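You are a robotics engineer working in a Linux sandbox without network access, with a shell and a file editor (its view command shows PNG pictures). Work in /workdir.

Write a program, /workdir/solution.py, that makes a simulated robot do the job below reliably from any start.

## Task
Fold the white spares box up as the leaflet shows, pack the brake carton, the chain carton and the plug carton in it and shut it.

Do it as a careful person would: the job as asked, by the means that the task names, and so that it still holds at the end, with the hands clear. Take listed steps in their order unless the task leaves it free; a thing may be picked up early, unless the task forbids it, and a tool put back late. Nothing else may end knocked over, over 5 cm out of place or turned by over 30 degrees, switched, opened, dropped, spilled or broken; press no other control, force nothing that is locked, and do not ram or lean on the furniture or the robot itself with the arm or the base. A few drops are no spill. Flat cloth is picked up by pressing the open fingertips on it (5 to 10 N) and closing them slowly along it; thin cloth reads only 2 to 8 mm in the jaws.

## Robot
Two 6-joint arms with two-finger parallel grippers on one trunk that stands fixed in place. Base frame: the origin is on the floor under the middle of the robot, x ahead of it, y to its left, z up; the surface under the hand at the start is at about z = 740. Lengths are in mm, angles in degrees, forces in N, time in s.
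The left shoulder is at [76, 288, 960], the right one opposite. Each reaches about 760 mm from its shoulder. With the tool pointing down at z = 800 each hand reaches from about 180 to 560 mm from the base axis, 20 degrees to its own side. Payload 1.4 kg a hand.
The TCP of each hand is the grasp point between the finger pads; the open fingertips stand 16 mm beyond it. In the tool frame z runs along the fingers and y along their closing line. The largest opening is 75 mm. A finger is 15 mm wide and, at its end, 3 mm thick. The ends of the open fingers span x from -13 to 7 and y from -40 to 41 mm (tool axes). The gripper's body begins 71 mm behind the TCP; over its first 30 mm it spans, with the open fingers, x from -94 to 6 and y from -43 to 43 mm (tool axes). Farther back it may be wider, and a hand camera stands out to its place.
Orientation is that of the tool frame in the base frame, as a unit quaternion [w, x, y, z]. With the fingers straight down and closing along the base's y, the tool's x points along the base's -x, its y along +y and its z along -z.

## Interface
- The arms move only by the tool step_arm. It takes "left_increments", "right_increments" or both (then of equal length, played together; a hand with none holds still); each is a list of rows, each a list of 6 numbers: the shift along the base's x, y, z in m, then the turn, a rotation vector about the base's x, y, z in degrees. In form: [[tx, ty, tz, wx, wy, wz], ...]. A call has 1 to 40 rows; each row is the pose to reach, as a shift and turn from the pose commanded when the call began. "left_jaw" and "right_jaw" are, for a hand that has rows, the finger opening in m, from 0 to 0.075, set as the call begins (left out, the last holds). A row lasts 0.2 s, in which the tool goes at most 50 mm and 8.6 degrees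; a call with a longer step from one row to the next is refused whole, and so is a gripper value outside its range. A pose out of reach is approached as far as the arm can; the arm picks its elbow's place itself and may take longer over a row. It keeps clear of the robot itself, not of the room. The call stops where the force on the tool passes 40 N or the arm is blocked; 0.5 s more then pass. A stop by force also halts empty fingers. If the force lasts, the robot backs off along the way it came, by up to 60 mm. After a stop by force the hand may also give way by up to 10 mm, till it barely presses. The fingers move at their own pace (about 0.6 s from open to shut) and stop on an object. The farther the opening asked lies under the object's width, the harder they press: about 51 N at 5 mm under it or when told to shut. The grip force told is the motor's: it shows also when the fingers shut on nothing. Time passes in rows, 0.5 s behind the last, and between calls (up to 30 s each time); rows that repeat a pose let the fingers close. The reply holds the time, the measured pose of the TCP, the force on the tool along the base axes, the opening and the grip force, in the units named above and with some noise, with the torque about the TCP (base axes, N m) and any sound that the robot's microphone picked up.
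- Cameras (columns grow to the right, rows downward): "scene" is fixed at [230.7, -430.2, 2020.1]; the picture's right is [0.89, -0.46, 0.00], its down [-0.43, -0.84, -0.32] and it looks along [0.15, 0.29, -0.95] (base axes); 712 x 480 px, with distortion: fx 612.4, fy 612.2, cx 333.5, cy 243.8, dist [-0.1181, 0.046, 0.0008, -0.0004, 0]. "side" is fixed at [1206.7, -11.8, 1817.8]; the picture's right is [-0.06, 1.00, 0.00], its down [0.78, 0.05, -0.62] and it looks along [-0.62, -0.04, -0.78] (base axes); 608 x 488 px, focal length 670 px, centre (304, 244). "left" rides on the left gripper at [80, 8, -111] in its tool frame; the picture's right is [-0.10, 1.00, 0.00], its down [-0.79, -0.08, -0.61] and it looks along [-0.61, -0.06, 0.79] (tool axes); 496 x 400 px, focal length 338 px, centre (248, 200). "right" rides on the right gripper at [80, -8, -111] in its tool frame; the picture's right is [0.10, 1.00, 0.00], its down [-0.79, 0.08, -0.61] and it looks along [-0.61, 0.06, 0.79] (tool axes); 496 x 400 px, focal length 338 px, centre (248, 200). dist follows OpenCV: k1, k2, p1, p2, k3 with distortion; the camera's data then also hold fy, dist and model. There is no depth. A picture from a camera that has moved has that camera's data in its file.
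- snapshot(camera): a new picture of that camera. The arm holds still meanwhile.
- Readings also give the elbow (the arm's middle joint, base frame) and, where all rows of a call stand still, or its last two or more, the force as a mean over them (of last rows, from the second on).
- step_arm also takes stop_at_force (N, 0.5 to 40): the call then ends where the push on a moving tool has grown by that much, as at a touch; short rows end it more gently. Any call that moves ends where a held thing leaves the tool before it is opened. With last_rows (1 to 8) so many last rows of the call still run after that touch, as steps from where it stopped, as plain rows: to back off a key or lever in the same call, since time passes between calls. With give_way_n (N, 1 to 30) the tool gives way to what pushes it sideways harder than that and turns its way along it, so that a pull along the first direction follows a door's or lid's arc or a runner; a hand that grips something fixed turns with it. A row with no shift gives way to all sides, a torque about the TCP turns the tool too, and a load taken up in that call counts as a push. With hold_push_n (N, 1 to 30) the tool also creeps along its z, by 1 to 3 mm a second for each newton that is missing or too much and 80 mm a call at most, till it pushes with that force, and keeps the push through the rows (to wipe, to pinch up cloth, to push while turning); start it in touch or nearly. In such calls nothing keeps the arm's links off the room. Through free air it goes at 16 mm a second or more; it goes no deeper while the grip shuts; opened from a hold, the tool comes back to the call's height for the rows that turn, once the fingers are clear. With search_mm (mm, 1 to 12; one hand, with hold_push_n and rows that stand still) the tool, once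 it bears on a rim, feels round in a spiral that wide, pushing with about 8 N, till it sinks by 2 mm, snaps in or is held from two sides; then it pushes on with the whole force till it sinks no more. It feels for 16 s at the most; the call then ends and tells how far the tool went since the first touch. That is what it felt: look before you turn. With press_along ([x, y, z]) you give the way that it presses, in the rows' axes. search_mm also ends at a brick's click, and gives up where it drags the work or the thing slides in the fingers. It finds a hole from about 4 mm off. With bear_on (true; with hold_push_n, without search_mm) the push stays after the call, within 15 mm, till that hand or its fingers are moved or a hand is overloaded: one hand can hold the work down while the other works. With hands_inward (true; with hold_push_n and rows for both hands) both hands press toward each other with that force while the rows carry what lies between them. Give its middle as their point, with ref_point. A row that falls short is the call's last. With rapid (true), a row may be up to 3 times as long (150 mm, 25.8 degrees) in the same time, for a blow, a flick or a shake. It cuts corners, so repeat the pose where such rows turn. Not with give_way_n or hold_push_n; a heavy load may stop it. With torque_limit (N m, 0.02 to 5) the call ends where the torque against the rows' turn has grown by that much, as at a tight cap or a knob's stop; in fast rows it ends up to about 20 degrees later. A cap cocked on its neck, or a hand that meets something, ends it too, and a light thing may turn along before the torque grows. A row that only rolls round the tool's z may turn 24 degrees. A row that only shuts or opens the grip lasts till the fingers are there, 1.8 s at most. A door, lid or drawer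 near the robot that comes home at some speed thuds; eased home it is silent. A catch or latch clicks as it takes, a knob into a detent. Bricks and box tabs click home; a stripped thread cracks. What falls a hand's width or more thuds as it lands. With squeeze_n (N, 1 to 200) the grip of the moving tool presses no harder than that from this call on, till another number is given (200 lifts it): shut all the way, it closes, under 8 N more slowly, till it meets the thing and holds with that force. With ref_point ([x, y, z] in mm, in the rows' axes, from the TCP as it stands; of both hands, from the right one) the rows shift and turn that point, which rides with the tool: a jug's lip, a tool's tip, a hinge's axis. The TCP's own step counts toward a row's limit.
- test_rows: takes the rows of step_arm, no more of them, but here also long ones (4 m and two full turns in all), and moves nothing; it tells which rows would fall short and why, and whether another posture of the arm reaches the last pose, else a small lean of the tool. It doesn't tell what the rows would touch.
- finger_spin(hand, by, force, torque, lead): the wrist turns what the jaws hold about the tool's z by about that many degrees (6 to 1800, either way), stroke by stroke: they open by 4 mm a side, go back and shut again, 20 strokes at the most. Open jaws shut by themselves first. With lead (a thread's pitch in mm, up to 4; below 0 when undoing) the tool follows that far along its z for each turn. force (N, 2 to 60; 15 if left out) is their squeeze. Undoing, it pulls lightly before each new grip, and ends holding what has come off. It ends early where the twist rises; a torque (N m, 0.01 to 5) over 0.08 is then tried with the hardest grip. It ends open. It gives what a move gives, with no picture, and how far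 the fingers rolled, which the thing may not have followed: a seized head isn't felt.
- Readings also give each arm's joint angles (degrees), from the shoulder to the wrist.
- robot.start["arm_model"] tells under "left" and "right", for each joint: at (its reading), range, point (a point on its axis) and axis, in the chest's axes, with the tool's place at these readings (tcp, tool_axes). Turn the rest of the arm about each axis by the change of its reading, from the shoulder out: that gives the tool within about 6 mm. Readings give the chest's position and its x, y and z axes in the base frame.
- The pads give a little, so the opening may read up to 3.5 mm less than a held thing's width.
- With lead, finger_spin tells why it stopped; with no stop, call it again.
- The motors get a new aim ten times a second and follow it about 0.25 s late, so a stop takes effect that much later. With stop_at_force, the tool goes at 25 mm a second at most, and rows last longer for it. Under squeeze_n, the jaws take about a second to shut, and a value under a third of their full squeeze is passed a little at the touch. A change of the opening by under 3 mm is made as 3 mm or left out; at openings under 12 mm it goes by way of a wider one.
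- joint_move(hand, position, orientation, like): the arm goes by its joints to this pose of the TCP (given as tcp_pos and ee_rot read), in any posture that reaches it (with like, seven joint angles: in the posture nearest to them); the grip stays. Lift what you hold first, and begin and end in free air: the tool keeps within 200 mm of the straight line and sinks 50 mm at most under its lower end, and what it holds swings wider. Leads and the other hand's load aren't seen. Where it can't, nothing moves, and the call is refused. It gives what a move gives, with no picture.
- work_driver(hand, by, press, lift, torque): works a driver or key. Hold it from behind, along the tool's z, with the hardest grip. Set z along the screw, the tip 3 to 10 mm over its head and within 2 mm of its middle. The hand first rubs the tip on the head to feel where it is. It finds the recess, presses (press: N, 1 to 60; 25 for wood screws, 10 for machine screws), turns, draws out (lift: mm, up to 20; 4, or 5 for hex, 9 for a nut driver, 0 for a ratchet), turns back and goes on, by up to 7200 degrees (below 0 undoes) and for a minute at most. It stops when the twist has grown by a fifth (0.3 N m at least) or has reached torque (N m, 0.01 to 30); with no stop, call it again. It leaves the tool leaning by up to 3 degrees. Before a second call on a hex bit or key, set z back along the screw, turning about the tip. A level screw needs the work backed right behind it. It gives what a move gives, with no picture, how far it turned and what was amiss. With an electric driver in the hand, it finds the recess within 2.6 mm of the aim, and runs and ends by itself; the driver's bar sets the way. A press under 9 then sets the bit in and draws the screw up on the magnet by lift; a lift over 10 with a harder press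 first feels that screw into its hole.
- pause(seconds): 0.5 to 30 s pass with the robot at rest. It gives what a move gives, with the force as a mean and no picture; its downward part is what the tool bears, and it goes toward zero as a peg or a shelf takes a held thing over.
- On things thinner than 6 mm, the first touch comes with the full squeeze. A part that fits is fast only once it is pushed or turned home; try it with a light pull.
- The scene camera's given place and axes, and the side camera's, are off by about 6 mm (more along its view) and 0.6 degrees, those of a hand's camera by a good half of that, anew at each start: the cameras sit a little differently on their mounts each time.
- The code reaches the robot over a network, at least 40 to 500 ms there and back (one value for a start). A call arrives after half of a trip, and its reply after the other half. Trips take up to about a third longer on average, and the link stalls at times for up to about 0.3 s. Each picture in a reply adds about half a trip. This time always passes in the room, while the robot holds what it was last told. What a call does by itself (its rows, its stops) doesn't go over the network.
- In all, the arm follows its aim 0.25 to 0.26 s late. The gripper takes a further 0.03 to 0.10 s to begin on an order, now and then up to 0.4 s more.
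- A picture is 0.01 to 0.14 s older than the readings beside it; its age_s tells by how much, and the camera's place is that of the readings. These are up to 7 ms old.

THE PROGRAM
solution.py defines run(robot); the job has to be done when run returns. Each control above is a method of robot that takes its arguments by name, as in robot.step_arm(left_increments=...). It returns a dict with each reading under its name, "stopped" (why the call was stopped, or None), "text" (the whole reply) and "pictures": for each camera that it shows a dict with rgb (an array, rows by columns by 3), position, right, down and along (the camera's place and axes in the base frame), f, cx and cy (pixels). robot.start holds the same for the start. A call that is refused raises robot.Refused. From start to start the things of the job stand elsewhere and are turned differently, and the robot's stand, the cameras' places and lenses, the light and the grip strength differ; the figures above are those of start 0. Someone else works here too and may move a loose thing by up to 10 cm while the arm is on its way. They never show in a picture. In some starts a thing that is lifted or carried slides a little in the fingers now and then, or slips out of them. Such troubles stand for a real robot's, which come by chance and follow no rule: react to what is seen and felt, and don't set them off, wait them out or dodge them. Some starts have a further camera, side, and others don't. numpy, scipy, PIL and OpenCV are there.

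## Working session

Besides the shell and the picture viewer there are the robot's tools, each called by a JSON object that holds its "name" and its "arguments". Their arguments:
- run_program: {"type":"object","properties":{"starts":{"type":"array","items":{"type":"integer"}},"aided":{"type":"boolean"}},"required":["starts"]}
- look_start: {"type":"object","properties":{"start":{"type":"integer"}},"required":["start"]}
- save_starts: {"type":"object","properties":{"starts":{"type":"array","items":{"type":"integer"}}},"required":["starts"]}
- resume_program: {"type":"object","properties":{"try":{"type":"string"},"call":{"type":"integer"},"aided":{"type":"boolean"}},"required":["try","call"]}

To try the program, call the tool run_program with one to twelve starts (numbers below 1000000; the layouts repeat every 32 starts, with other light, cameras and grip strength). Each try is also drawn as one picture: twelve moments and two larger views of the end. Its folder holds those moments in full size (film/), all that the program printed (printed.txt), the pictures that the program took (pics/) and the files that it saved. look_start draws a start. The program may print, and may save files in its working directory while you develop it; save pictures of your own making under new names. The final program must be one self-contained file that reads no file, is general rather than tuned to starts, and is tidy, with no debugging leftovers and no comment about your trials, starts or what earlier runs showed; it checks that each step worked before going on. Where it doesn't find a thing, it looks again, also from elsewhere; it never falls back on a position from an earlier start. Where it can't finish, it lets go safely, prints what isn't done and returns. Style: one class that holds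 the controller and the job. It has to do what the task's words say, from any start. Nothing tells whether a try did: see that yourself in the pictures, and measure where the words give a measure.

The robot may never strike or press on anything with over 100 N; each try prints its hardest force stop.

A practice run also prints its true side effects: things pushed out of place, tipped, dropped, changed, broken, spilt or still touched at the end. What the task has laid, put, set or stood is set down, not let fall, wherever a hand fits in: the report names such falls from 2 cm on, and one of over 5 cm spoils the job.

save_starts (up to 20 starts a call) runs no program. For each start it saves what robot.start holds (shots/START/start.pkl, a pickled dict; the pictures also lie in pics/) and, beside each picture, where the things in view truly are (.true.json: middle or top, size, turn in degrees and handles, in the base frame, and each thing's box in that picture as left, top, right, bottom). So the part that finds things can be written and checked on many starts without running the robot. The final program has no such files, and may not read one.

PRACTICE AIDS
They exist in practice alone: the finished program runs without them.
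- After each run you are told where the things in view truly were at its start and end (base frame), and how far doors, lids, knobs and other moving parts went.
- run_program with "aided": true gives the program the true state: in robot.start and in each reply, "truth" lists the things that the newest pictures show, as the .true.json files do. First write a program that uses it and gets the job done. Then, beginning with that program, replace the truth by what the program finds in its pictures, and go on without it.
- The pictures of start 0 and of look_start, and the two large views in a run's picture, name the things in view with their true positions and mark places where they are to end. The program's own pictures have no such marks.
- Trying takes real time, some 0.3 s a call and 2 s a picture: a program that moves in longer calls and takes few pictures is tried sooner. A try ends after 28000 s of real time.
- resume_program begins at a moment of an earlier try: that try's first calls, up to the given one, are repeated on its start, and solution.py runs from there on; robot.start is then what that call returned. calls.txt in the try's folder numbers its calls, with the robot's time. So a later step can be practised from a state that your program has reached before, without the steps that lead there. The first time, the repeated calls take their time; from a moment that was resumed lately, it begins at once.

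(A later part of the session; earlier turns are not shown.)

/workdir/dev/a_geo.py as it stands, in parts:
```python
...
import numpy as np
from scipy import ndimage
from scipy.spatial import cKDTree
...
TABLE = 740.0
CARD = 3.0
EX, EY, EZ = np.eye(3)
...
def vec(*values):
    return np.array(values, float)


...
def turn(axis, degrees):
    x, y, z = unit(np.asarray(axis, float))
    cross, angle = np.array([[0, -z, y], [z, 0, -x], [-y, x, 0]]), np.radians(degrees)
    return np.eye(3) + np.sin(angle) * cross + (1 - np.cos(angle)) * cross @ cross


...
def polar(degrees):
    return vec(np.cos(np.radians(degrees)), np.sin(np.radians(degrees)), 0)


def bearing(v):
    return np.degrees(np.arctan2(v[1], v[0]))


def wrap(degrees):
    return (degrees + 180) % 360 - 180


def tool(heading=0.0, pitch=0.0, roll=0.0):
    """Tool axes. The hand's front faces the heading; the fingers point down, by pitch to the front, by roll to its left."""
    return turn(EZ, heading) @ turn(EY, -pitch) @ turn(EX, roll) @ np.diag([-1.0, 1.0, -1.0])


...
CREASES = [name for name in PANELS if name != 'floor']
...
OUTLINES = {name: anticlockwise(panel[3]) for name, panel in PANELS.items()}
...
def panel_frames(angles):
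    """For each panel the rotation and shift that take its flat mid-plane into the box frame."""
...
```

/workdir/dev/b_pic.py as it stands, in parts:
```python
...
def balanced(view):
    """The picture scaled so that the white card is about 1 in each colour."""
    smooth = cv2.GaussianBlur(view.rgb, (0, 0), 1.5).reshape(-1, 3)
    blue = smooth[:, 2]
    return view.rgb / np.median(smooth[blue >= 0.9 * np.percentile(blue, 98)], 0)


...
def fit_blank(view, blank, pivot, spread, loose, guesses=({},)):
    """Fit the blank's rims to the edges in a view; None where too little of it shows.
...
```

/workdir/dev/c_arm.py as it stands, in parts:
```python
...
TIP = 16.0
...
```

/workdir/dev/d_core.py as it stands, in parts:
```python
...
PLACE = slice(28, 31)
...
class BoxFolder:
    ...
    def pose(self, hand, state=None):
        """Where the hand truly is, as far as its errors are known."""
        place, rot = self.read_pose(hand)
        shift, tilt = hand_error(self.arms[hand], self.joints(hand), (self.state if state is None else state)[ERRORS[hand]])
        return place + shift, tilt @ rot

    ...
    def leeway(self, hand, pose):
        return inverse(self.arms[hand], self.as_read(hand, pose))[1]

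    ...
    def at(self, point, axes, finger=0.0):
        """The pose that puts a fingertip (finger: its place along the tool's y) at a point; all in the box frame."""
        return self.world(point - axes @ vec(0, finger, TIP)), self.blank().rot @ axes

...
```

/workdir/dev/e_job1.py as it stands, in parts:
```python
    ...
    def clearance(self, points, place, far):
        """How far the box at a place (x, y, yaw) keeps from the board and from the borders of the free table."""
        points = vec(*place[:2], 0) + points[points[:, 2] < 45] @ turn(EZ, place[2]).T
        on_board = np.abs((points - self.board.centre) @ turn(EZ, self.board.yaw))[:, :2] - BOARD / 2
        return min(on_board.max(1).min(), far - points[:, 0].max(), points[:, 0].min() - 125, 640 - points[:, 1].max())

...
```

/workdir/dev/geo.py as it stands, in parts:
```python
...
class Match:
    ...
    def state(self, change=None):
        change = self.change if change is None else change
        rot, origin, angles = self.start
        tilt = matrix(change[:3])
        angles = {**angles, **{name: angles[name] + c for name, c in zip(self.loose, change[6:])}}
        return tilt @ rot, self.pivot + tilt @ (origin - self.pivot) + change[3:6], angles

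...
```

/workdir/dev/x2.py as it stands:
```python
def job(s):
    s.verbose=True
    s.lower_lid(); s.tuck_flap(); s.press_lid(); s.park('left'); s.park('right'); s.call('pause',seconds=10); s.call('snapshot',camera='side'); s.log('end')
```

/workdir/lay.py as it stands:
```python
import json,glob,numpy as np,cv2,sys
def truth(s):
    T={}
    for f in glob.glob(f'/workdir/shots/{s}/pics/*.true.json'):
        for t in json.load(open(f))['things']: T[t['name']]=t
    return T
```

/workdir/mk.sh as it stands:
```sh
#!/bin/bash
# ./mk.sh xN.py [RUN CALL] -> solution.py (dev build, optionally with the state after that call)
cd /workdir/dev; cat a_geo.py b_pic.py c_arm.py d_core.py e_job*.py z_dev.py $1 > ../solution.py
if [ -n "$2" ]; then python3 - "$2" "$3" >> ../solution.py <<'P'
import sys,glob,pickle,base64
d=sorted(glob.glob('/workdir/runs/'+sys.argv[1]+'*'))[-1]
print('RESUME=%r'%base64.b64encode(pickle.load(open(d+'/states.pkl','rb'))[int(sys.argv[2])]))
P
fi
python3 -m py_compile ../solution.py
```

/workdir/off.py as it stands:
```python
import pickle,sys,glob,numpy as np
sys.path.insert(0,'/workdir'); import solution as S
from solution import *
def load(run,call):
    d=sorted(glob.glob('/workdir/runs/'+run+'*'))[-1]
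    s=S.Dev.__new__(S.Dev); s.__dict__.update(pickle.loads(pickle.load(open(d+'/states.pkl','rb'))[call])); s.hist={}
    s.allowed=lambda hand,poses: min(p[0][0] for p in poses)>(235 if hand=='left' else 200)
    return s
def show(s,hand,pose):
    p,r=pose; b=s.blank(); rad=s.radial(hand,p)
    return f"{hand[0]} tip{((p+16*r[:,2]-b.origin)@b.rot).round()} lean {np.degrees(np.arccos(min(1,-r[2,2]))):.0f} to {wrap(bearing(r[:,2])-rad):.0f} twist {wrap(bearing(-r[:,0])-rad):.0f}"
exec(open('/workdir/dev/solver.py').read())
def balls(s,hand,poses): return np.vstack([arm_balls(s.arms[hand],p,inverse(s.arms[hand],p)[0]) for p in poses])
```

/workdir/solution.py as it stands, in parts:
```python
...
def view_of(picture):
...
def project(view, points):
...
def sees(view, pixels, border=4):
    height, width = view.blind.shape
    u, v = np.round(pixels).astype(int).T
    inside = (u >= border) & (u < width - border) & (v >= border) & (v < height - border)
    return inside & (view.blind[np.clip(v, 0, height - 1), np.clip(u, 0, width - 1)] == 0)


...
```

View /tmp/a.png

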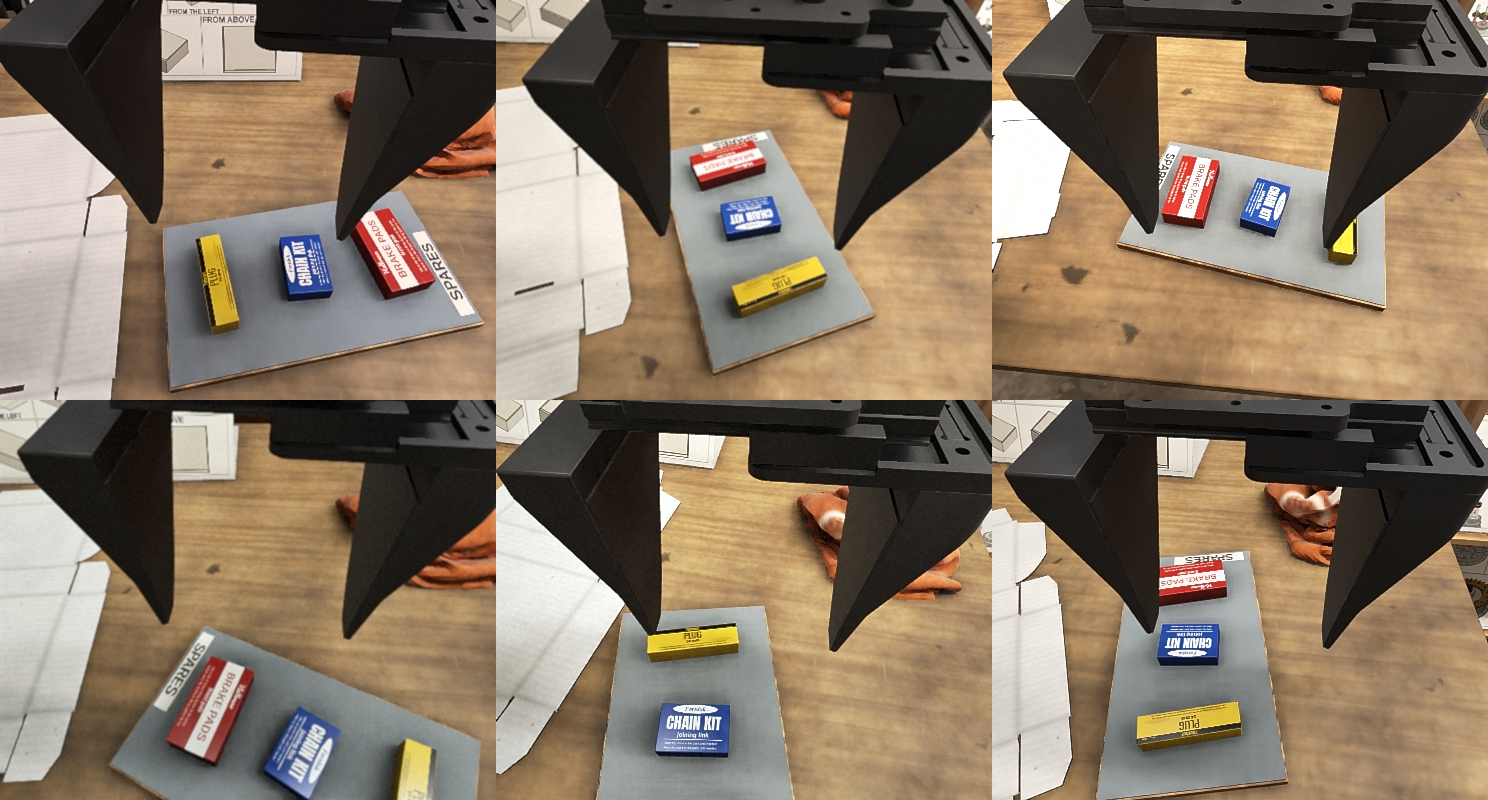

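```bash
cd /workdir && cat > /tmp/v.py <<'E'
import pickle,cv2,numpy as np,json,sys
sys.path.insert(0,'/workdir')
from lay import truth
from solution import *
rows={}
for s in range(32):
    st=pickle.load(open(f'shots/{s}/start.pkl','rb')); T=truth(s)
    for cam in ('scene','right'):
        v=view_of(st['pictures'][cam]); seen={x['name']:x for x in json.load(open(f'shots/{s}/pics/000_{cam}.true.json'))['things']}
        hsv=cv2.cvtColor(cv2.GaussianBlur(v.rgb,(0,0),0.7)/255,cv2.COLOR_RGB2HSV); hsv[...,0]=(hsv[...,0]+60)%360-60
        for n,t in seen.items():
            if 'carton' in n or 'shirt' in n:
                k=[k for k in t if 'box' in k][0]; l,tp,r,b=map(int,t[k]); p=hsv[max(tp,0):b,max(l,0):r].reshape(-1,3)
                lo,hi={'br':(-40,40),'ch':(190,260),'pl':(38,70),'or':(-10,28)}[n[:2]]
                q=p[(p[:,0]>lo)&(p[:,0]<hi)&(p[:,1]>(0.3 if n[0]!='c' else .25))&(p[:,2]>.2)]
                if len(q)>40: rows.setdefault((cam,n),[]).append(np.r_[np.percentile(q[:,0],(10,50,90)),100*np.percentile(q[:,1],(10,50)),100*np.percentile(q[:,2],(10,50))])
        if cam=='scene':
            g=np.mgrid[300:600:6,420:520:6,740:741].reshape(3,-1).T; px=project(v,g); px=px[sees(v,px)].astype(int); q=hsv[px[:,1],px[:,0]]
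        else:
            q=hsv.reshape(-1,3)[::5]
        q=q[(q[:,1]>.25)&(q[:,2]>.3)&(q[:,0]>22)&(q[:,0]<60)]
        if len(q)>100: rows.setdefault((cam,'table'),[]).append(np.r_[np.percentile(q[:,0],(10,50,97)),100*np.percentile(q[:,1],(50,97)),100*np.percentile(q[:,2],(50,97))])
for k,r in sorted(rows.items()):
    r=np.array(r); print(k,len(r),'min',r.min(0).round(),'med',np.median(r,0).round(),'max',r.max(0).round())
E
python3 /tmp/v.py | sed 's/\. / /g;s/  */ /g'
```

```text
Traceback (most recent call last):
  File "/tmp/v.py", line 13, in <module>
    k=[k for k in t if 'box' in k][0]; l,tp,r,b=map(int,t[k]); p=hsv[max(tp,0):b,max(l,0):r].reshape(-1,3)
      ~~~~~~~~~~~~~~~~~~~~~~~~~~~~^^^
IndexError: list index out of range
```

```bash
cd /workdir && python3 -c "
import json; print([x for x in json.load(open('shots/0/pics/000_right.true.json'))['things'] if 'plug' in x['name']])"
```

```text
[{'name': 'plug carton', 'centre': [398.0, -156.0, 763.0], 'size': [88.0, 24.0, 22.0], 'yaw': 17.0, 'tilt': 0, 'foot_top_z': [752.0, 774.0], 'box': [257, 65, 301, 166]}]
```

```bash
cd /workdir && sed -i "s/if 'carton' in n or 'shirt' in n:/if 'box' in t and ('carton' in n or 'shirt' in n):/" /tmp/v.py && python3 /tmp/v.py | sed 's/\. / /g;s/  */ /g'
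```

```text
('right', 'brake carton') 27 min [-1 2 3 34 51 23 45.] med [ 2 3 6 40 65 32 72.] max [ 4 6 32 49 71 70 85.]
('right', 'chain carton') 31 min [220 222 224 28 40 22 34.] med [222 224 226 31 54 41 64.] max [225 227 231 40 65 56 78.]
('right', 'plug carton') 31 min [39 43 47 34 47 23 38.] med [41 49 55 55 74 32 75.] max [44 55 60 68 79 56 93.]
('right', 'table') 32 min [27 29 35 34 46 55 73.] med [30 32 38 41 60 69 85.] max [33 36 51 47 72 83 99.]
('scene', 'brake carton') 22 min [-8 -4 -3 30 34 23 57.] med [ 2 4 5 33 40 46 77.] max [ 7 9 18 37 63 68 92.]
('scene', 'chain carton') 16 min [218 221 223 25 28 29 53.] med [223 224 226 28 39 41 66.] max [225 227 231 32 53 61 82.]
('scene', 'plug carton') 25 min [39 40 42 31 33 21 25.] med [44 50 53 36 50 39 84.] max [ 50 55 59 53 75 81 100.]
('scene', 'table') 31 min [28 29 31 42 44 47 55.] med [31 31 33 47 49 66 74.] max [33 35 40 55 57 77 84.]
```

```bash
cd /workdir && cat > dev/b_scene.py <<'E'
# ---------------------------------------------------------------- finding things on the table

CELL = 4.0
PLAN = np.moveaxis(np.mgrid[60:860:CELL, -640:700:CELL], 0, -1)
BOARD = vec(160, 280, 12)
# name: (size, hue, how far the hue may be off)
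CARTONS = {'brake carton': (vec(85, 45, 20), -4, 15), 'chain carton': (vec(60, 40, 18), 223, 22), 'plug carton': (vec(88, 24, 22), 57, 16)}
CORNERS = np.array([(x, y, z) for x in (-0.5, 0.5) for y in (-0.5, 0.5) for z in (0, 1)])


def on_level(view, pixel, z):
    """The point at a height that a pixel shows."""
    camera = np.array([[view.focal[0], 0, view.centre[0]], [0, view.focal[1], view.centre[1]], [0, 0, 1]])
    ray = view.axes @ vec(*cv2.undistortPoints(np.array([[pixel]], float), camera, view.dist).ravel(), 1)
    return view.eye + ray * (z - view.eye[2]) / min(ray[2], -0.01)


def plan_of(view, z):
    """Seen from above: where at a height there is white, grey and brown."""
    pixels = project(view, np.dstack([PLAN, np.full(PLAN.shape[:2], z)])).astype(np.float32)
    red, _, blue = cv2.remap(balanced(view), pixels, None, cv2.INTER_LINEAR).transpose(2, 0, 1)
    brown = (red - blue) / (red + blue + 0.04) > 0.14
    return [layer.astype(np.float32) for layer in (~brown & (blue > 0.75), ~brown & (blue > 0.33) & (blue <= 0.75), brown)]


def best_places(inside, around, shapes, yaws, count):
    """The places (x, y, yaw) at which convex shapes, given by yaw, gather most of one layer and their rim most of another."""
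    found = []
    for yaw in yaws:
        stencil = np.zeros((181, 181), np.uint8)
        for shape in shapes(yaw):
            cv2.fillConvexPoly(stencil, cv2.convexHull(np.round(shape[:, 1::-1] / CELL + 90).astype(np.int32)), 1)
        rim = cv2.dilate(stencil, np.ones((9, 9), np.uint8)) - stencil
        score = sum(cv2.filter2D(layer, -1, part / np.float32(part.sum()), borderType=cv2.BORDER_CONSTANT)
                    for layer, part in ((inside, stencil), (around, rim)))
        score[PLAN[..., 0] > 640] = -9
        found.append((score.max(), vec(*PLAN.reshape(-1, 2)[score.argmax()], yaw)))
    best = []
    for score, place in sorted(found, key=lambda item: -item[0]):
        if all(abs(wrap(place[2] - other[2])) > 14 for _, other in best):
            best.append((score, place))
    return best[:count]


def find_box(view, angles, loose):
    """Fit the box, folded to about these angles, anywhere in a view of the table; None if it does not show."""
    white, grey, brown = plan_of(view, TABLE + CARD)
    eye = view.eye - vec(400, 170, TABLE)
    panels = [np.pad(OUTLINES[name], ((0, 0), (0, 1))) @ rot.T + shift for name, (rot, shift) in panel_frames(angles).items()]

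    def shadows(yaw):
        return [eye + (points - eye) * eye[2] / (eye[2] - points[:, 2:]) for points in (p @ turn(EZ, yaw).T for p in panels)]

    fits = []
    for _, (x, y, yaw) in best_places(white + 0.3 * grey - brown, 0.5 * (brown - white), shadows, range(-220, 140, 4), 4):
        blank = SimpleNamespace(rot=turn(EZ, yaw), origin=vec(x, y, TABLE), angles=dict(angles))
        fits.append(fit_blank(view, blank, blank.origin, (0.3, 0.3, 4, 12, 12, 6), loose))
    fit = max(filter(None, fits), key=lambda fit: fit.score, default=None)
    return fit if fit and fit.found > 40 and fit.share > 0.5 else None


def find_board(view):
    """The middle and the turn of the grey board that the cartons lie on, or None."""
    white, grey, brown = plan_of(view, TABLE + BOARD[2])
    table = PLAN[..., 0] > 150
    (score, place), = best_places(table * (grey - 0.5 * brown - 0.3 * white), 0.5 * (brown - grey),
                                  lambda yaw: [CORNERS * BOARD @ turn(EZ, yaw).T], range(0, 180, 3), 1)
    return SimpleNamespace(centre=vec(*place[:2], TABLE), yaw=place[2], score=score) if score > 0.5 else None


def carton_blobs(view, name):
    """The outlines (pixels) of the largest patches that have a carton's colour."""
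    hue, saturation, value = cv2.cvtColor(cv2.GaussianBlur(view.rgb, (0, 0), 0.7) / 255, cv2.COLOR_RGB2HSV).transpose(2, 0, 1)
    coloured = (saturation > 0.22) & (value > 0.16) & (view.blind == 0)
    wood = np.median(np.r_[hue[coloured & (abs(hue - 32) < 10)], np.full(200, 32)])
    _, middle, spread = CARTONS[name]
    mask = (coloured & (abs(wrap(hue - middle - 0.7 * (wood - 32))) < spread)).astype(np.uint8)
    mask = cv2.morphologyEx(mask, cv2.MORPH_OPEN, np.ones((2, 2), np.uint8), anchor=(0, 0)) & mask
    gap = int(22 * view.focal[0] / (view.eye[2] - TABLE)) | 1
    _, labels = cv2.connectedComponents(mask)
    mask[np.bincount(labels.ravel())[labels] < gap ** 2 / 20] = 0
    _, labels = cv2.connectedComponents(cv2.dilate(mask, np.ones((gap, gap), np.uint8)))
    areas = np.bincount(labels[mask > 0], minlength=1)
    return [cv2.convexHull(np.argwhere((labels == label) & (mask > 0))[:, ::-1].astype(np.int32))[:, 0].astype(float)
            for label in np.argsort(-areas)[:12] if areas[label] > gap ** 2 / 3]


def find_carton(view, name, ground):
    """The foot, turn and size of a carton as it lies, or None; ground gives the height of what is under a point."""
    size, best = CARTONS[name][0], None
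    ways = np.array([polar(angle)[:2] for angle in range(0, 360, 10)])
    for outline in carton_blobs(view, name):
        middle = on_level(view, outline.mean(0), TABLE + 20)
        ends = outline[(outline @ ways.T).argmax(0)]
        shown = sees(view, ends + 3 * ways, 1)
        if not (150 < middle[0] < 720 and abs(middle[1]) < 640) or shown.sum() < 18:
            continue
        level, scale = ground(middle), np.linalg.norm(middle - view.eye) / view.focal[0]
        for penalty, lying in ((0, size), (0.6, size[[0, 2, 1]]), (1.0, size[[1, 2, 0]])):
            def misses(place):
                pixels = project(view, vec(*place[:2], level) + CORNERS * lying @ turn(EZ, place[2]).T)
                miss = ((pixels @ ways.T).max(0) - (ends * ways).sum(1)) * scale
                return np.where(shown, miss, np.minimum(miss, 0))

            for yaw in (0, 60, 120):
                fit = least_squares(misses, (*middle[:2], yaw), loss='soft_l1', f_scale=1.5, max_nfev=20)
                error = np.abs(fit.fun).sum() / shown.sum() + penalty
                if error < 2.5 + scale and (best is None or error < best.error):
                    best = SimpleNamespace(foot=vec(*fit.x[:2], level), yaw=fit.x[2], size=lying, error=error)
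    return best


E
sed -i 's/^from scipy import ndimage/from scipy import ndimage\nfrom scipy.optimize import least_squares/' dev/a_geo.py
sed -i '/^BOARD = vec(160, 280)/d; /^TWISTS/d' dev/d_core.py; sed -i 's/\[:, :2\] - BOARD \/ 2/[:, :2] - BOARD[:2] \/ 2/' dev/e_job1.py
sed -i 's/b_pic.py c_arm.py/b_pic.py b_scene.py c_arm.py/' mk.sh; ./mk.sh x2.py
cat > /tmp/v.py <<'E'
import pickle,cv2,numpy as np,json,sys,time
sys.path.insert(0,'/workdir')
from lay import truth
from solution import *
from multiprocessing import Pool
def one(a):
    s,parked=a; T=truth(s); st=pickle.load(open(f'shots/{s}/start.pkl','rb'))
    v=view_of(pickle.load(open(f'/workdir/runs/023_start{s}/data.pkl','rb'))[0][0]['pic'] if parked else st['pictures']['scene'])
    t0=time.time(); f=find_box(v,dict.fromkeys(CREASES,0.),{}); t1=time.time(); b=T['white spares box']
    o=f"{s}{'p'*parked} "+('box-' if f is None else f"box {f.blank.origin[0]-b['centre'][0]:.0f},{f.blank.origin[1]-b['centre'][1]:.0f},{wrap(bearing(f.blank.rot[:,0])-b['yaw']):.0f} {f.share:.1f}")
    d=find_board(v); b=T.get('spares board')
    o+=' brd-' if d is None else f' brd {d.score:.1f}'+(f" {d.centre[0]-b['centre'][0]:.0f},{d.centre[1]-b['centre'][1]:.0f},{wrap(2*(d.yaw-b['yaw']))/2:.0f}" if b else '')
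    for cam in (v,) if parked else (v,view_of(st['pictures']['right'])):
        o+=' |'
        for n in CARTONS:
            c=find_carton(cam,n,lambda p:752); b=T.get(n)
            o+=' -' if c is None else f" {np.linalg.norm(c.foot[:2]-b['centre'][:2]):.0f}/{wrap(2*(c.yaw-b['yaw']))/2:.0f}/{c.error:.1f}"+'*'*int(c.size[2]!=CARTONS[n][0][2]) if b else ' ?'
    return o+(f' t{t1-t0:.1f},{time.time()-t1:.1f}' if parked else '')
with Pool(4) as p: print('\n'.join(p.map(one,[(s,1) for s in (0,13,26,14)]+[(s,0) for s in range(32)])))
E
python3 /tmp/v.py
```

```text
0p box 9,-0,-0 0.9 brd 1.0 8,-1,-2 | 8/-1/2.7 7/0/1.0 10/5/3.8 t3.4,1.1
13p box -14,5,1 0.9 brd 0.9 | 15/0/1.9 14/-1/2.8 - t3.5,1.2
26p box 9,-18,0 0.9 brd 0.9 6,-21,1 | 24/2/2.6 19/-5/2.3* 24/3/2.9 t3.6,1.4
14p box -5,3,-0 0.9 brd 0.9 -48,-400,-31 | 8/-0/2.3 2/-10/3.1* 9/-1/3.0 t3.0,1.2
0 box 10,-0,-1 0.6 brd 0.9 12,-17,-2 | 8/-1/3.2 8/-1/0.7 - | 8/1/2.9 4/4/1.9 1/3/1.9
1 box -3,7,1 0.7 brd 0.8 0,10,0 | 8/-9/3.8* - - | 12/7/2.7 8/4/3.1 4/3/2.2
2 box -15,6,0 1.0 brd 0.9 -18,2,0 | - 20/-2/3.7 20/-2/1.0 | 15/1/0.6 15/0/2.4 -
3 box 4,9,-1 0.8 brd 0.7 2,10,0 | - - - | 11/-0/1.2 13/-1/0.8 -
4 box 0,14,-0 0.7 brd 0.9 5,14,1 | - - 11/-8/3.9* | - 18/-2/1.5 17/-0/3.2
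5 box 7,-4,0 0.6 brd 0.8 9,-9,-1 | 15/-1/3.3 - - | - 10/1/2.4* 3/-1/1.3
6 box -5,8,0 0.9 brd 1.0 | 8/1/2.2 - - | 11/-3/2.6 11/-5/3.0 -
7 box 15,4,0 0.8 brd 1.1 | 35/-88/5.0* - 29/-6/4.3* | - 25/10/3.0 36/-2/2.8
8 box 20,-11,1 1.0 brd 1.1 212,-387,72 | 29/1/3.0 29/-9/4.5* - | 6/2/1.1 10/3/2.2 -
9 box 5,12,0 0.8 brd 1.2 6,12,-1 | 16/-0/3.7 - - | - - -
10 box 5,2,0 0.9 brd 0.8 6,-2,0 | - - - | 13/-1/0.5 10/-2/1.0 -
11 box 7,2,-0 0.8 brd 1.2 | 9/-0/2.5 12/5/4.1* - | - - 23/-5/3.2
12 box -1,0,0 0.8 brd 1.1 | 4/-0/3.4 5/1/1.5 5/-0/3.0 | - - 27/-3/1.9
13 box -14,5,1 0.8 brd 0.9 | 15/0/1.9 14/-1/2.8 - | - 27/0/2.3 27/-10/2.2
14 box -5,3,-0 0.9 brd 0.9 -48,-400,-31 | 8/1/2.5 2/-11/3.1* 10/-2/2.7 | 10/6/2.2 4/4/2.5 -
15 box -6,1,0 0.7 brd 0.9 | - - - | - 18/-84/0.7 -
16 box -12,-4,0 0.9 brd 1.0 -8,-2,2 | 11/-2/2.1 11/1/3.3 13/-0/3.8 | 3/-4/1.9 3/-3/3.0 -
17 box -3,6,-0 0.9 brd 0.7 | 6/0/2.1 6/0/2.8 - | - - 28/-15/3.2
18 box 0,-1,0 0.8 brd 0.9 3,-1,0 | 2/-0/1.5 2/1/2.4 - | - 20/-2/2.6 -
19 box -6,3,1 0.7 brd 0.7 54,3,-87 | - - 7/-2/4.4 | 10/3/2.0 8/3/3.4* 5/5/3.1
20 box -7,-3,-0 0.8 brd 1.0 -9,-4,0 | 13/-1/3.9 - - | 2/2/2.5 1/-4/3.0 5/0/3.4
21 box 6,2,0 0.7 brd 0.6 76,-409,-86 | - - 10/1/4.0 | 28/-2/1.1 26/-1/1.8* 20/-6/2.8
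22 box 6,-19,0 0.8 brd 0.9 4,-18,0 | 22/1/2.3 18/-5/2.0* 22/3/3.3 | 16/1/2.3 15/1/2.3 15/-0/2.1
23 box -4,-12,0 0.8 brd 1.0 -1,-9,1 | 13/-0/4.0 - 14/1/3.9 | 2/-1/3.2 7/-1/1.4* 2/1/1.4
24 box -7,4,-0 0.8 brd 1.0 | - - 7/3/3.6 | 27/3/1.0 31/-3/3.5 -
25 box 13,-1,-0 0.8 brd 0.9 | - - 11/0/2.8 | 31/-0/3.3 32/-1/3.6 -
26 box 9,-18,-0 0.8 brd 0.8 6,-21,-2 | - 19/-6/2.7* 24/1/2.7 | 8/-1/1.6 11/-1/2.0 10/0/1.7
27 box -0,-1,-0 0.8 brd 0.9 | - 2/-1/1.6 2/-1/2.7 | 10/-16/2.4 9/-2/2.7 9/-4/2.9
28 box -16,11,-0 0.8 brd 0.7 -17,83,-39 | - - - | 14/3/2.2 12/2/1.7 10/1/2.0
29 box 0,9,0 0.9 brd 0.9 -6,-382,2 | - - 8/1/2.9 | 19/4/2.2 25/5/3.1 30/11/3.5
30 box -23,5,0 0.8 brd 0.8 16,-429,-9 | - - 28/-10/3.7* | 14/-2/1.6 24/-2/2.9* -
31 box -2,-5,0 0.7 brd 0.7 | 21/-67/4.2* - - | - 30/10/3.6 -
```

```bash
cd /workdir && cat > /tmp/w.py <<'E'
import pickle,cv2,numpy as np,json,sys,time
sys.path.insert(0,'/workdir')
from lay import truth
from solution import *
ims=[]
for s,cam in ((0,'scene'),(13,'scene'),(14,'scene'),(22,'scene'),(0,'right'),(1,'right'),(20,'right'),(23,'right')):
    T=truth(s); v=view_of(pickle.load(open(f'shots/{s}/start.pkl','rb'))['pictures'][cam])
    c=project(v,vec(*T['chain carton']['centre'])); k=3 if cam=='scene' else 1.4
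    M=np.array([[k,0,180-k*c[0]],[0,k,180-k*c[1]]]); im=cv2.warpAffine(v.rgb[...,::-1].astype(np.uint8),M,(360,360))
    for n in CARTONS:
        for o in carton_blobs(v,n): cv2.polylines(im,[(o*k+M[:,2]).round().astype(np.int32)],True,(0,255,0),1)
        f=find_carton(v,n,lambda p:752)
        if f: cv2.polylines(im,[cv2.convexHull((project(v,f.foot+CORNERS*f.size@turn(EZ,f.yaw).T)*k+M[:,2]).round().astype(np.int32))],True,(255,0,255),1)
    ims.append(im)
cv2.imwrite('/tmp/a.png',np.vstack([np.hstack(ims[:4]),np.hstack(ims[4:])]))
E
python3 /tmp/w.py
```

```text
(no output)
```

View /tmp/a.png

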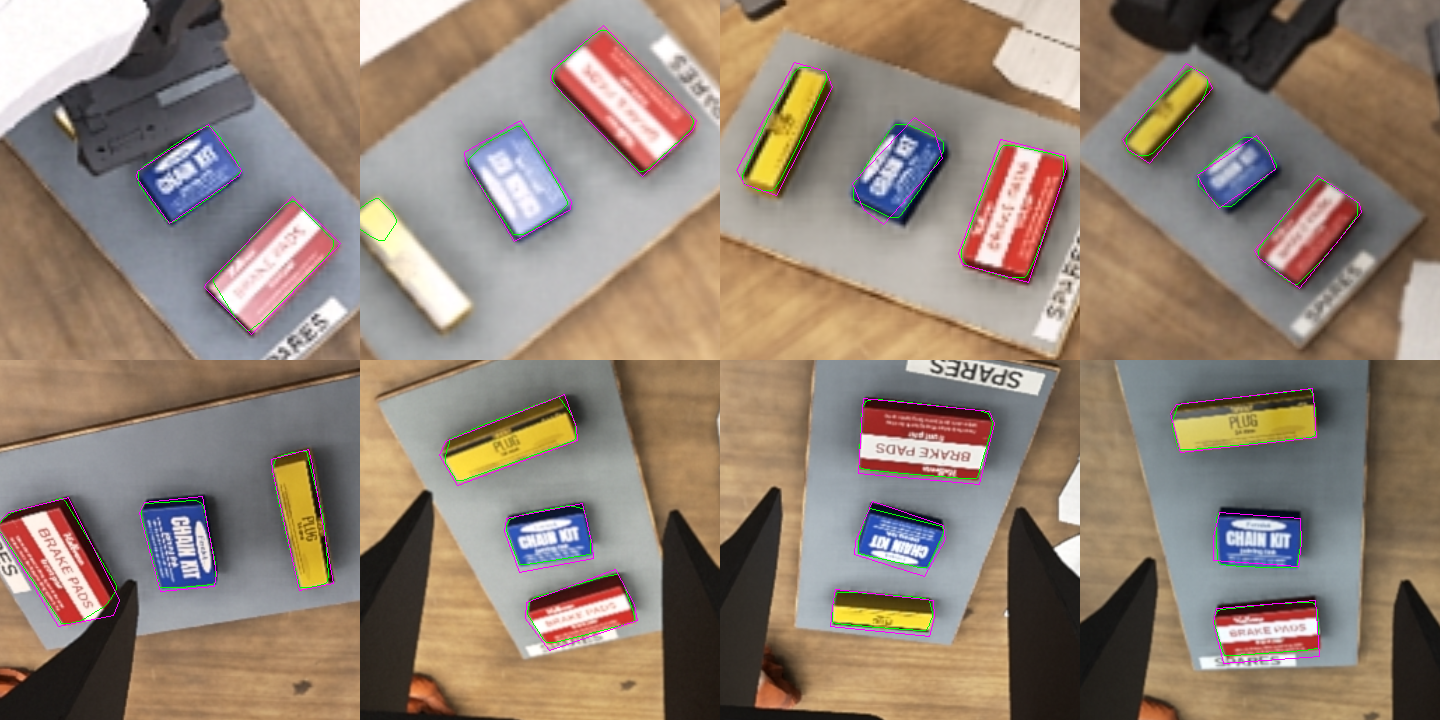

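```bash
cd /workdir && python3 - <<'E'
p='dev/b_scene.py'; t=open(p).read()
t=t.replace("coloured = (saturation > 0.22) & (value > 0.16) & (view.blind == 0)","coloured = (saturation > 0.24) & (saturation * value > 0.05) & (view.blind == 0)")
t=t.replace("miss = ((pixels @ ways.T).max(0) - (ends * ways).sum(1)) * scale","miss = ((pixels @ ways.T).max(0) - (ends * ways).sum(1) - 0.7) * scale")
t=t.replace("((0, size), (0.6, size[[0, 2, 1]]), (1.0, size[[1, 2, 0]]))","((0, size), (scale, size[[0, 2, 1]]), (1.5 * scale, size[[1, 2, 0]]))")
t=t.replace("if error < 2.5 + scale and","if error < 2.5 + 1.5 * scale and")
t=t.replace('''    table = PLAN[..., 0] > 150
    (score, place), = best_places(table * (grey - 0.5 * brown - 0.3 * white), 0.5 * (brown - grey),
''','''    cartons = np.zeros_like(grey)
    for carton in filter(None, (find_carton(view, name, lambda _: TABLE + BOARD[2]) for name in CARTONS)):
        cartons[np.linalg.norm(PLAN - carton.foot[:2], axis=2) < 30] = 1
    (score, place), = best_places((PLAN[..., 0] > 150) * np.where(cartons, 6, grey - 0.5 * brown - 0.3 * white), 0.5 * (brown - grey),
''')
open(p,'w').write(t)
E
./mk.sh x2.py; python3 /tmp/v.py | cut -d' ' -f1,5- | head -22
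cat > /tmp/w.py <<'E'
from off import *
s=load('074',492)
for place in ((400,165,8),(380,145,0),(380,145,-20)):
  s.state[PLACE]=place; print(place)
  for hd in (90,0):
    for pitch in (10,20,25,30,35,40):
        print('  ',hd,pitch,[int(s.leeway('right',s.at(vec(x,y,z),tool(hd,pitch)))) for x,y in (((-50,0),(10,0),(60,0)) if hd==90 else ((-35,30),(45,30),(0,-30))) for z in (8,80)])
E
cd /workdir && PYTHONPATH=/workdir python3 /tmp/w.py
```

```text
0p brd 2.1 8,-1,-2 | 8/-1/2.3 8/-0/0.7 9/3/3.3 t3.3,1.9
13p brd 1.6 | 15/1/1.3 14/0/2.5 - t3.3,1.8
26p brd 2.0 6,-21,-2 | 24/1/1.7 22/3/2.2 24/-1/2.2 t2.7,1.8
14p brd 1.8 -4,0,-1 | 8/-1/1.1 8/2/2.0 9/-2/2.1 t3.3,1.7
0 brd 1.6 12,-17,-2 | 8/1/4.0 8/-1/0.7 - | 7/2/2.1 2/3/0.5 1/2/1.4
1 brd 1.2 0,10,0 | 11/-2/4.1 - - | 13/4/2.1 8/3/2.0 4/3/1.6
2 brd 2.1 -18,2,0 | 23/0/4.4 21/-3/2.6 20/-2/1.1 | 15/1/0.3 14/0/1.2 -
3 brd 0.7 2,10,0 | - - - | 12/-0/0.7 13/-1/0.6 -
4 brd 0.9 5,14,1 | - - - | - 18/-3/0.9 17/-5/2.5
5 brd 1.2 9,-9,-1 | 14/-0/1.9 - - | 11/-2/3.9 5/-1/1.5 3/-1/0.9
6 brd 1.4 | 8/2/0.7 - - | 11/-1/1.8 11/0/2.0 -
7 brd 1.1 | - - 33/-25/6.4* | - 26/7/2.2 36/-1/2.2
8 brd 1.4 24,-11,0 | 29/-0/1.5 29/4/5.5 - | 5/2/0.6 8/2/1.1 12/-2/3.7
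9 brd 1.5 6,12,-1 | 17/-0/2.5 - - | - - -
10 brd 0.8 6,-2,0 | - - - | 13/-1/0.8 10/-2/0.6 -
11 brd 1.5 | 9/-1/1.6 - - | - - 24/-4/2.6
12 brd 2.2 | 5/1/2.7 5/1/1.1 5/2/1.7 | - 19/12/4.2 27/-1/1.3
13 brd 1.6 | 15/1/1.2 14/0/2.5 - | - 28/-0/1.9 27/-4/2.6
14 brd 2.0 -4,0,-1 | 8/-1/1.2 8/1/1.9 9/-4/2.0 | 10/5/1.8 4/4/1.9 8/2/3.1
15 brd 0.9 | - - - | - 18/-83/0.9 -
16 brd 2.0 -8,-2,-1 | 11/-2/1.0 10/-2/1.9 12/-1/2.2 | 2/-4/1.4 4/-3/2.4 7/-5/3.7
17 brd 1.4 | 6/1/1.2 6/2/1.5 - | - - 27/-15/2.8Traceback (most recent call last):
  File "/tmp/w.py", line 1, in <module>
    from off import *
  File "/workdir/off.py", line 2, in <module>
    sys.path.insert(0,'/workdir'); import solution as S
                                   ^^^^^^^^^^^^^^^^^^^^
  File "/workdir/solution.py", line 3, in <module>
    import cv2
ModuleNotFoundError: No module named 'cv2'
```

```bash
cd /workdir && echo $PYTHONPATH; cp /tmp/w.py w_.py; python3 w_.py
```

```text
(400, 165, 8)
   90 10 [9, -10, -10, -10, -10, -10]
   90 20 [36, 28, -10, -10, -10, -10]
   90 25 [45, 38, 17, 3, -10, -10]
   90 30 [52, 47, 29, 20, -10, -10]
   90 35 [59, 54, 38, 31, 3, -10]
   90 40 [53, 57, 45, 40, 19, 9]
   0 10 [-10, -10, -10, -10, -10, -10]
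   0 20 [2, -10, -10, -10, 27, 17]
   0 25 [19, 5, -10, -10, 37, 29]
   0 30 [29, 20, -10, -10, 45, 39]
   0 35 [36, 30, -10, -10, 52, 46]
   0 40 [43, 38, 14, 2, 57, 53]
(380, 145, 0)
   90 10 [28, 18, -10, -10, -10, -10]
   90 20 [49, 43, 30, 21, -10, -10]
   90 25 [57, 52, 41, 34, 18, 5]
   90 30 [54, 59, 49, 43, 31, 23]
   90 35 [47, 51, 56, 52, 40, 34]
   90 40 [41, 45, 55, 59, 47, 43]
   0 10 [-10, -10, -10, -10, 26, 16]
   0 20 [20, 7, -10, -10, 42, 35]
   0 25 [28, 18, -10, -10, 48, 41]
   0 30 [34, 26, 2, -10, 53, 47]
   0 35 [39, 33, 18, 6, 58, 53]
   0 40 [44, 38, 27, 20, 55, 55]
(380, 145, -20)
   90 10 [16, -1, -10, -10, -10, -10]
   90 20 [44, 38, 37, 29, 26, 16]
   90 25 [54, 49, 47, 41, 38, 31]
   90 30 [55, 58, 57, 52, 49, 43]
   90 35 [48, 52, 54, 58, 57, 53]
   90 40 [41, 44, 47, 50, 54, 57]
   0 10 [-10, -10, -10, -10, 29, 18]
   0 20 [-10, -10, -10, -10, 36, 25]
   0 25 [-10, -10, -10, -10, 38, 27]
   0 30 [-10, -10, -10, -10, 37, 29]
   0 35 [-10, -10, -10, -10, 36, 31]
   0 40 [-10, -10, -10, -10, 34, 32]
```

```bash
cd /workdir; cat > w_.py <<'E'
from off import *
from lay import truth
s=load('074',492); s.state[:28]=0
BACK=np.array([(x,y,z) for x,z in ((105,-95),(105,-135),(-94,-71),(-94,-100),(10,-240),(-80,-240)) for y in (-45,45)],float)
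for k in range(32):
    T=truth(k)
    for n in CARTONS:
        if n not in T: print(k,n[0],'?'); continue
        c=vec(*T[n]['centre']); c[2]=757; ok={}
        for h in (T[n]['yaw'],T[n]['yaw']+180):
            for p in range(-20,40,5):
                r=tool(h,p); pose=(c-TIP*r[:,2],r); pts=pose[0]+BACK@r.T
                if s.leeway('right',pose)>6 and s.leeway('right',(pose[0]+70*EZ,r))>6 and np.maximum(pts[:,0]-180,pts[:,2]-880).min()>0: ok.setdefault(int(wrap(h)),[]).append(p)
        if not any(25 in v for v in ok.values()): print(k,n[0],c[:2],{h:(min(v),max(v)) for h,v in ok.items()})
E
python3 w_.py
```

```text
1 p [ 333. -311.] {114: (5, 5), -66: (-20, 15)}
3 b [335. -71.] {163: (-20, -15), -17: (-20, 15)}
3 c [ 304. -150.] {-27: (-20, 5)}
3 p [ 274. -230.] {-18: (-20, -10)}
4 b [ 234. -101.] {}
8 b [319. -93.] {22: (-20, 10)}
8 c [ 346. -174.] {12: (-20, 20)}
8 p [ 372. -255.] {21: (-20, 20)}
10 p [ 350. -301.] {-12: (-20, 15)}
16 b [ 367. -193.] {35: (-20, 20)}
17 p [ 605. -202.] {}
18 b [ 340. -367.] {-14: (-20, 15)}
18 c [ 366. -286.] {-24: (-20, 20)}
20 p [ 603. -168.] {}
27 p [607. -22.] {}
28 b [ 324. -234.] {19: (-20, 10)}
28 c [ 346. -316.] {9: (-20, 15)}
```

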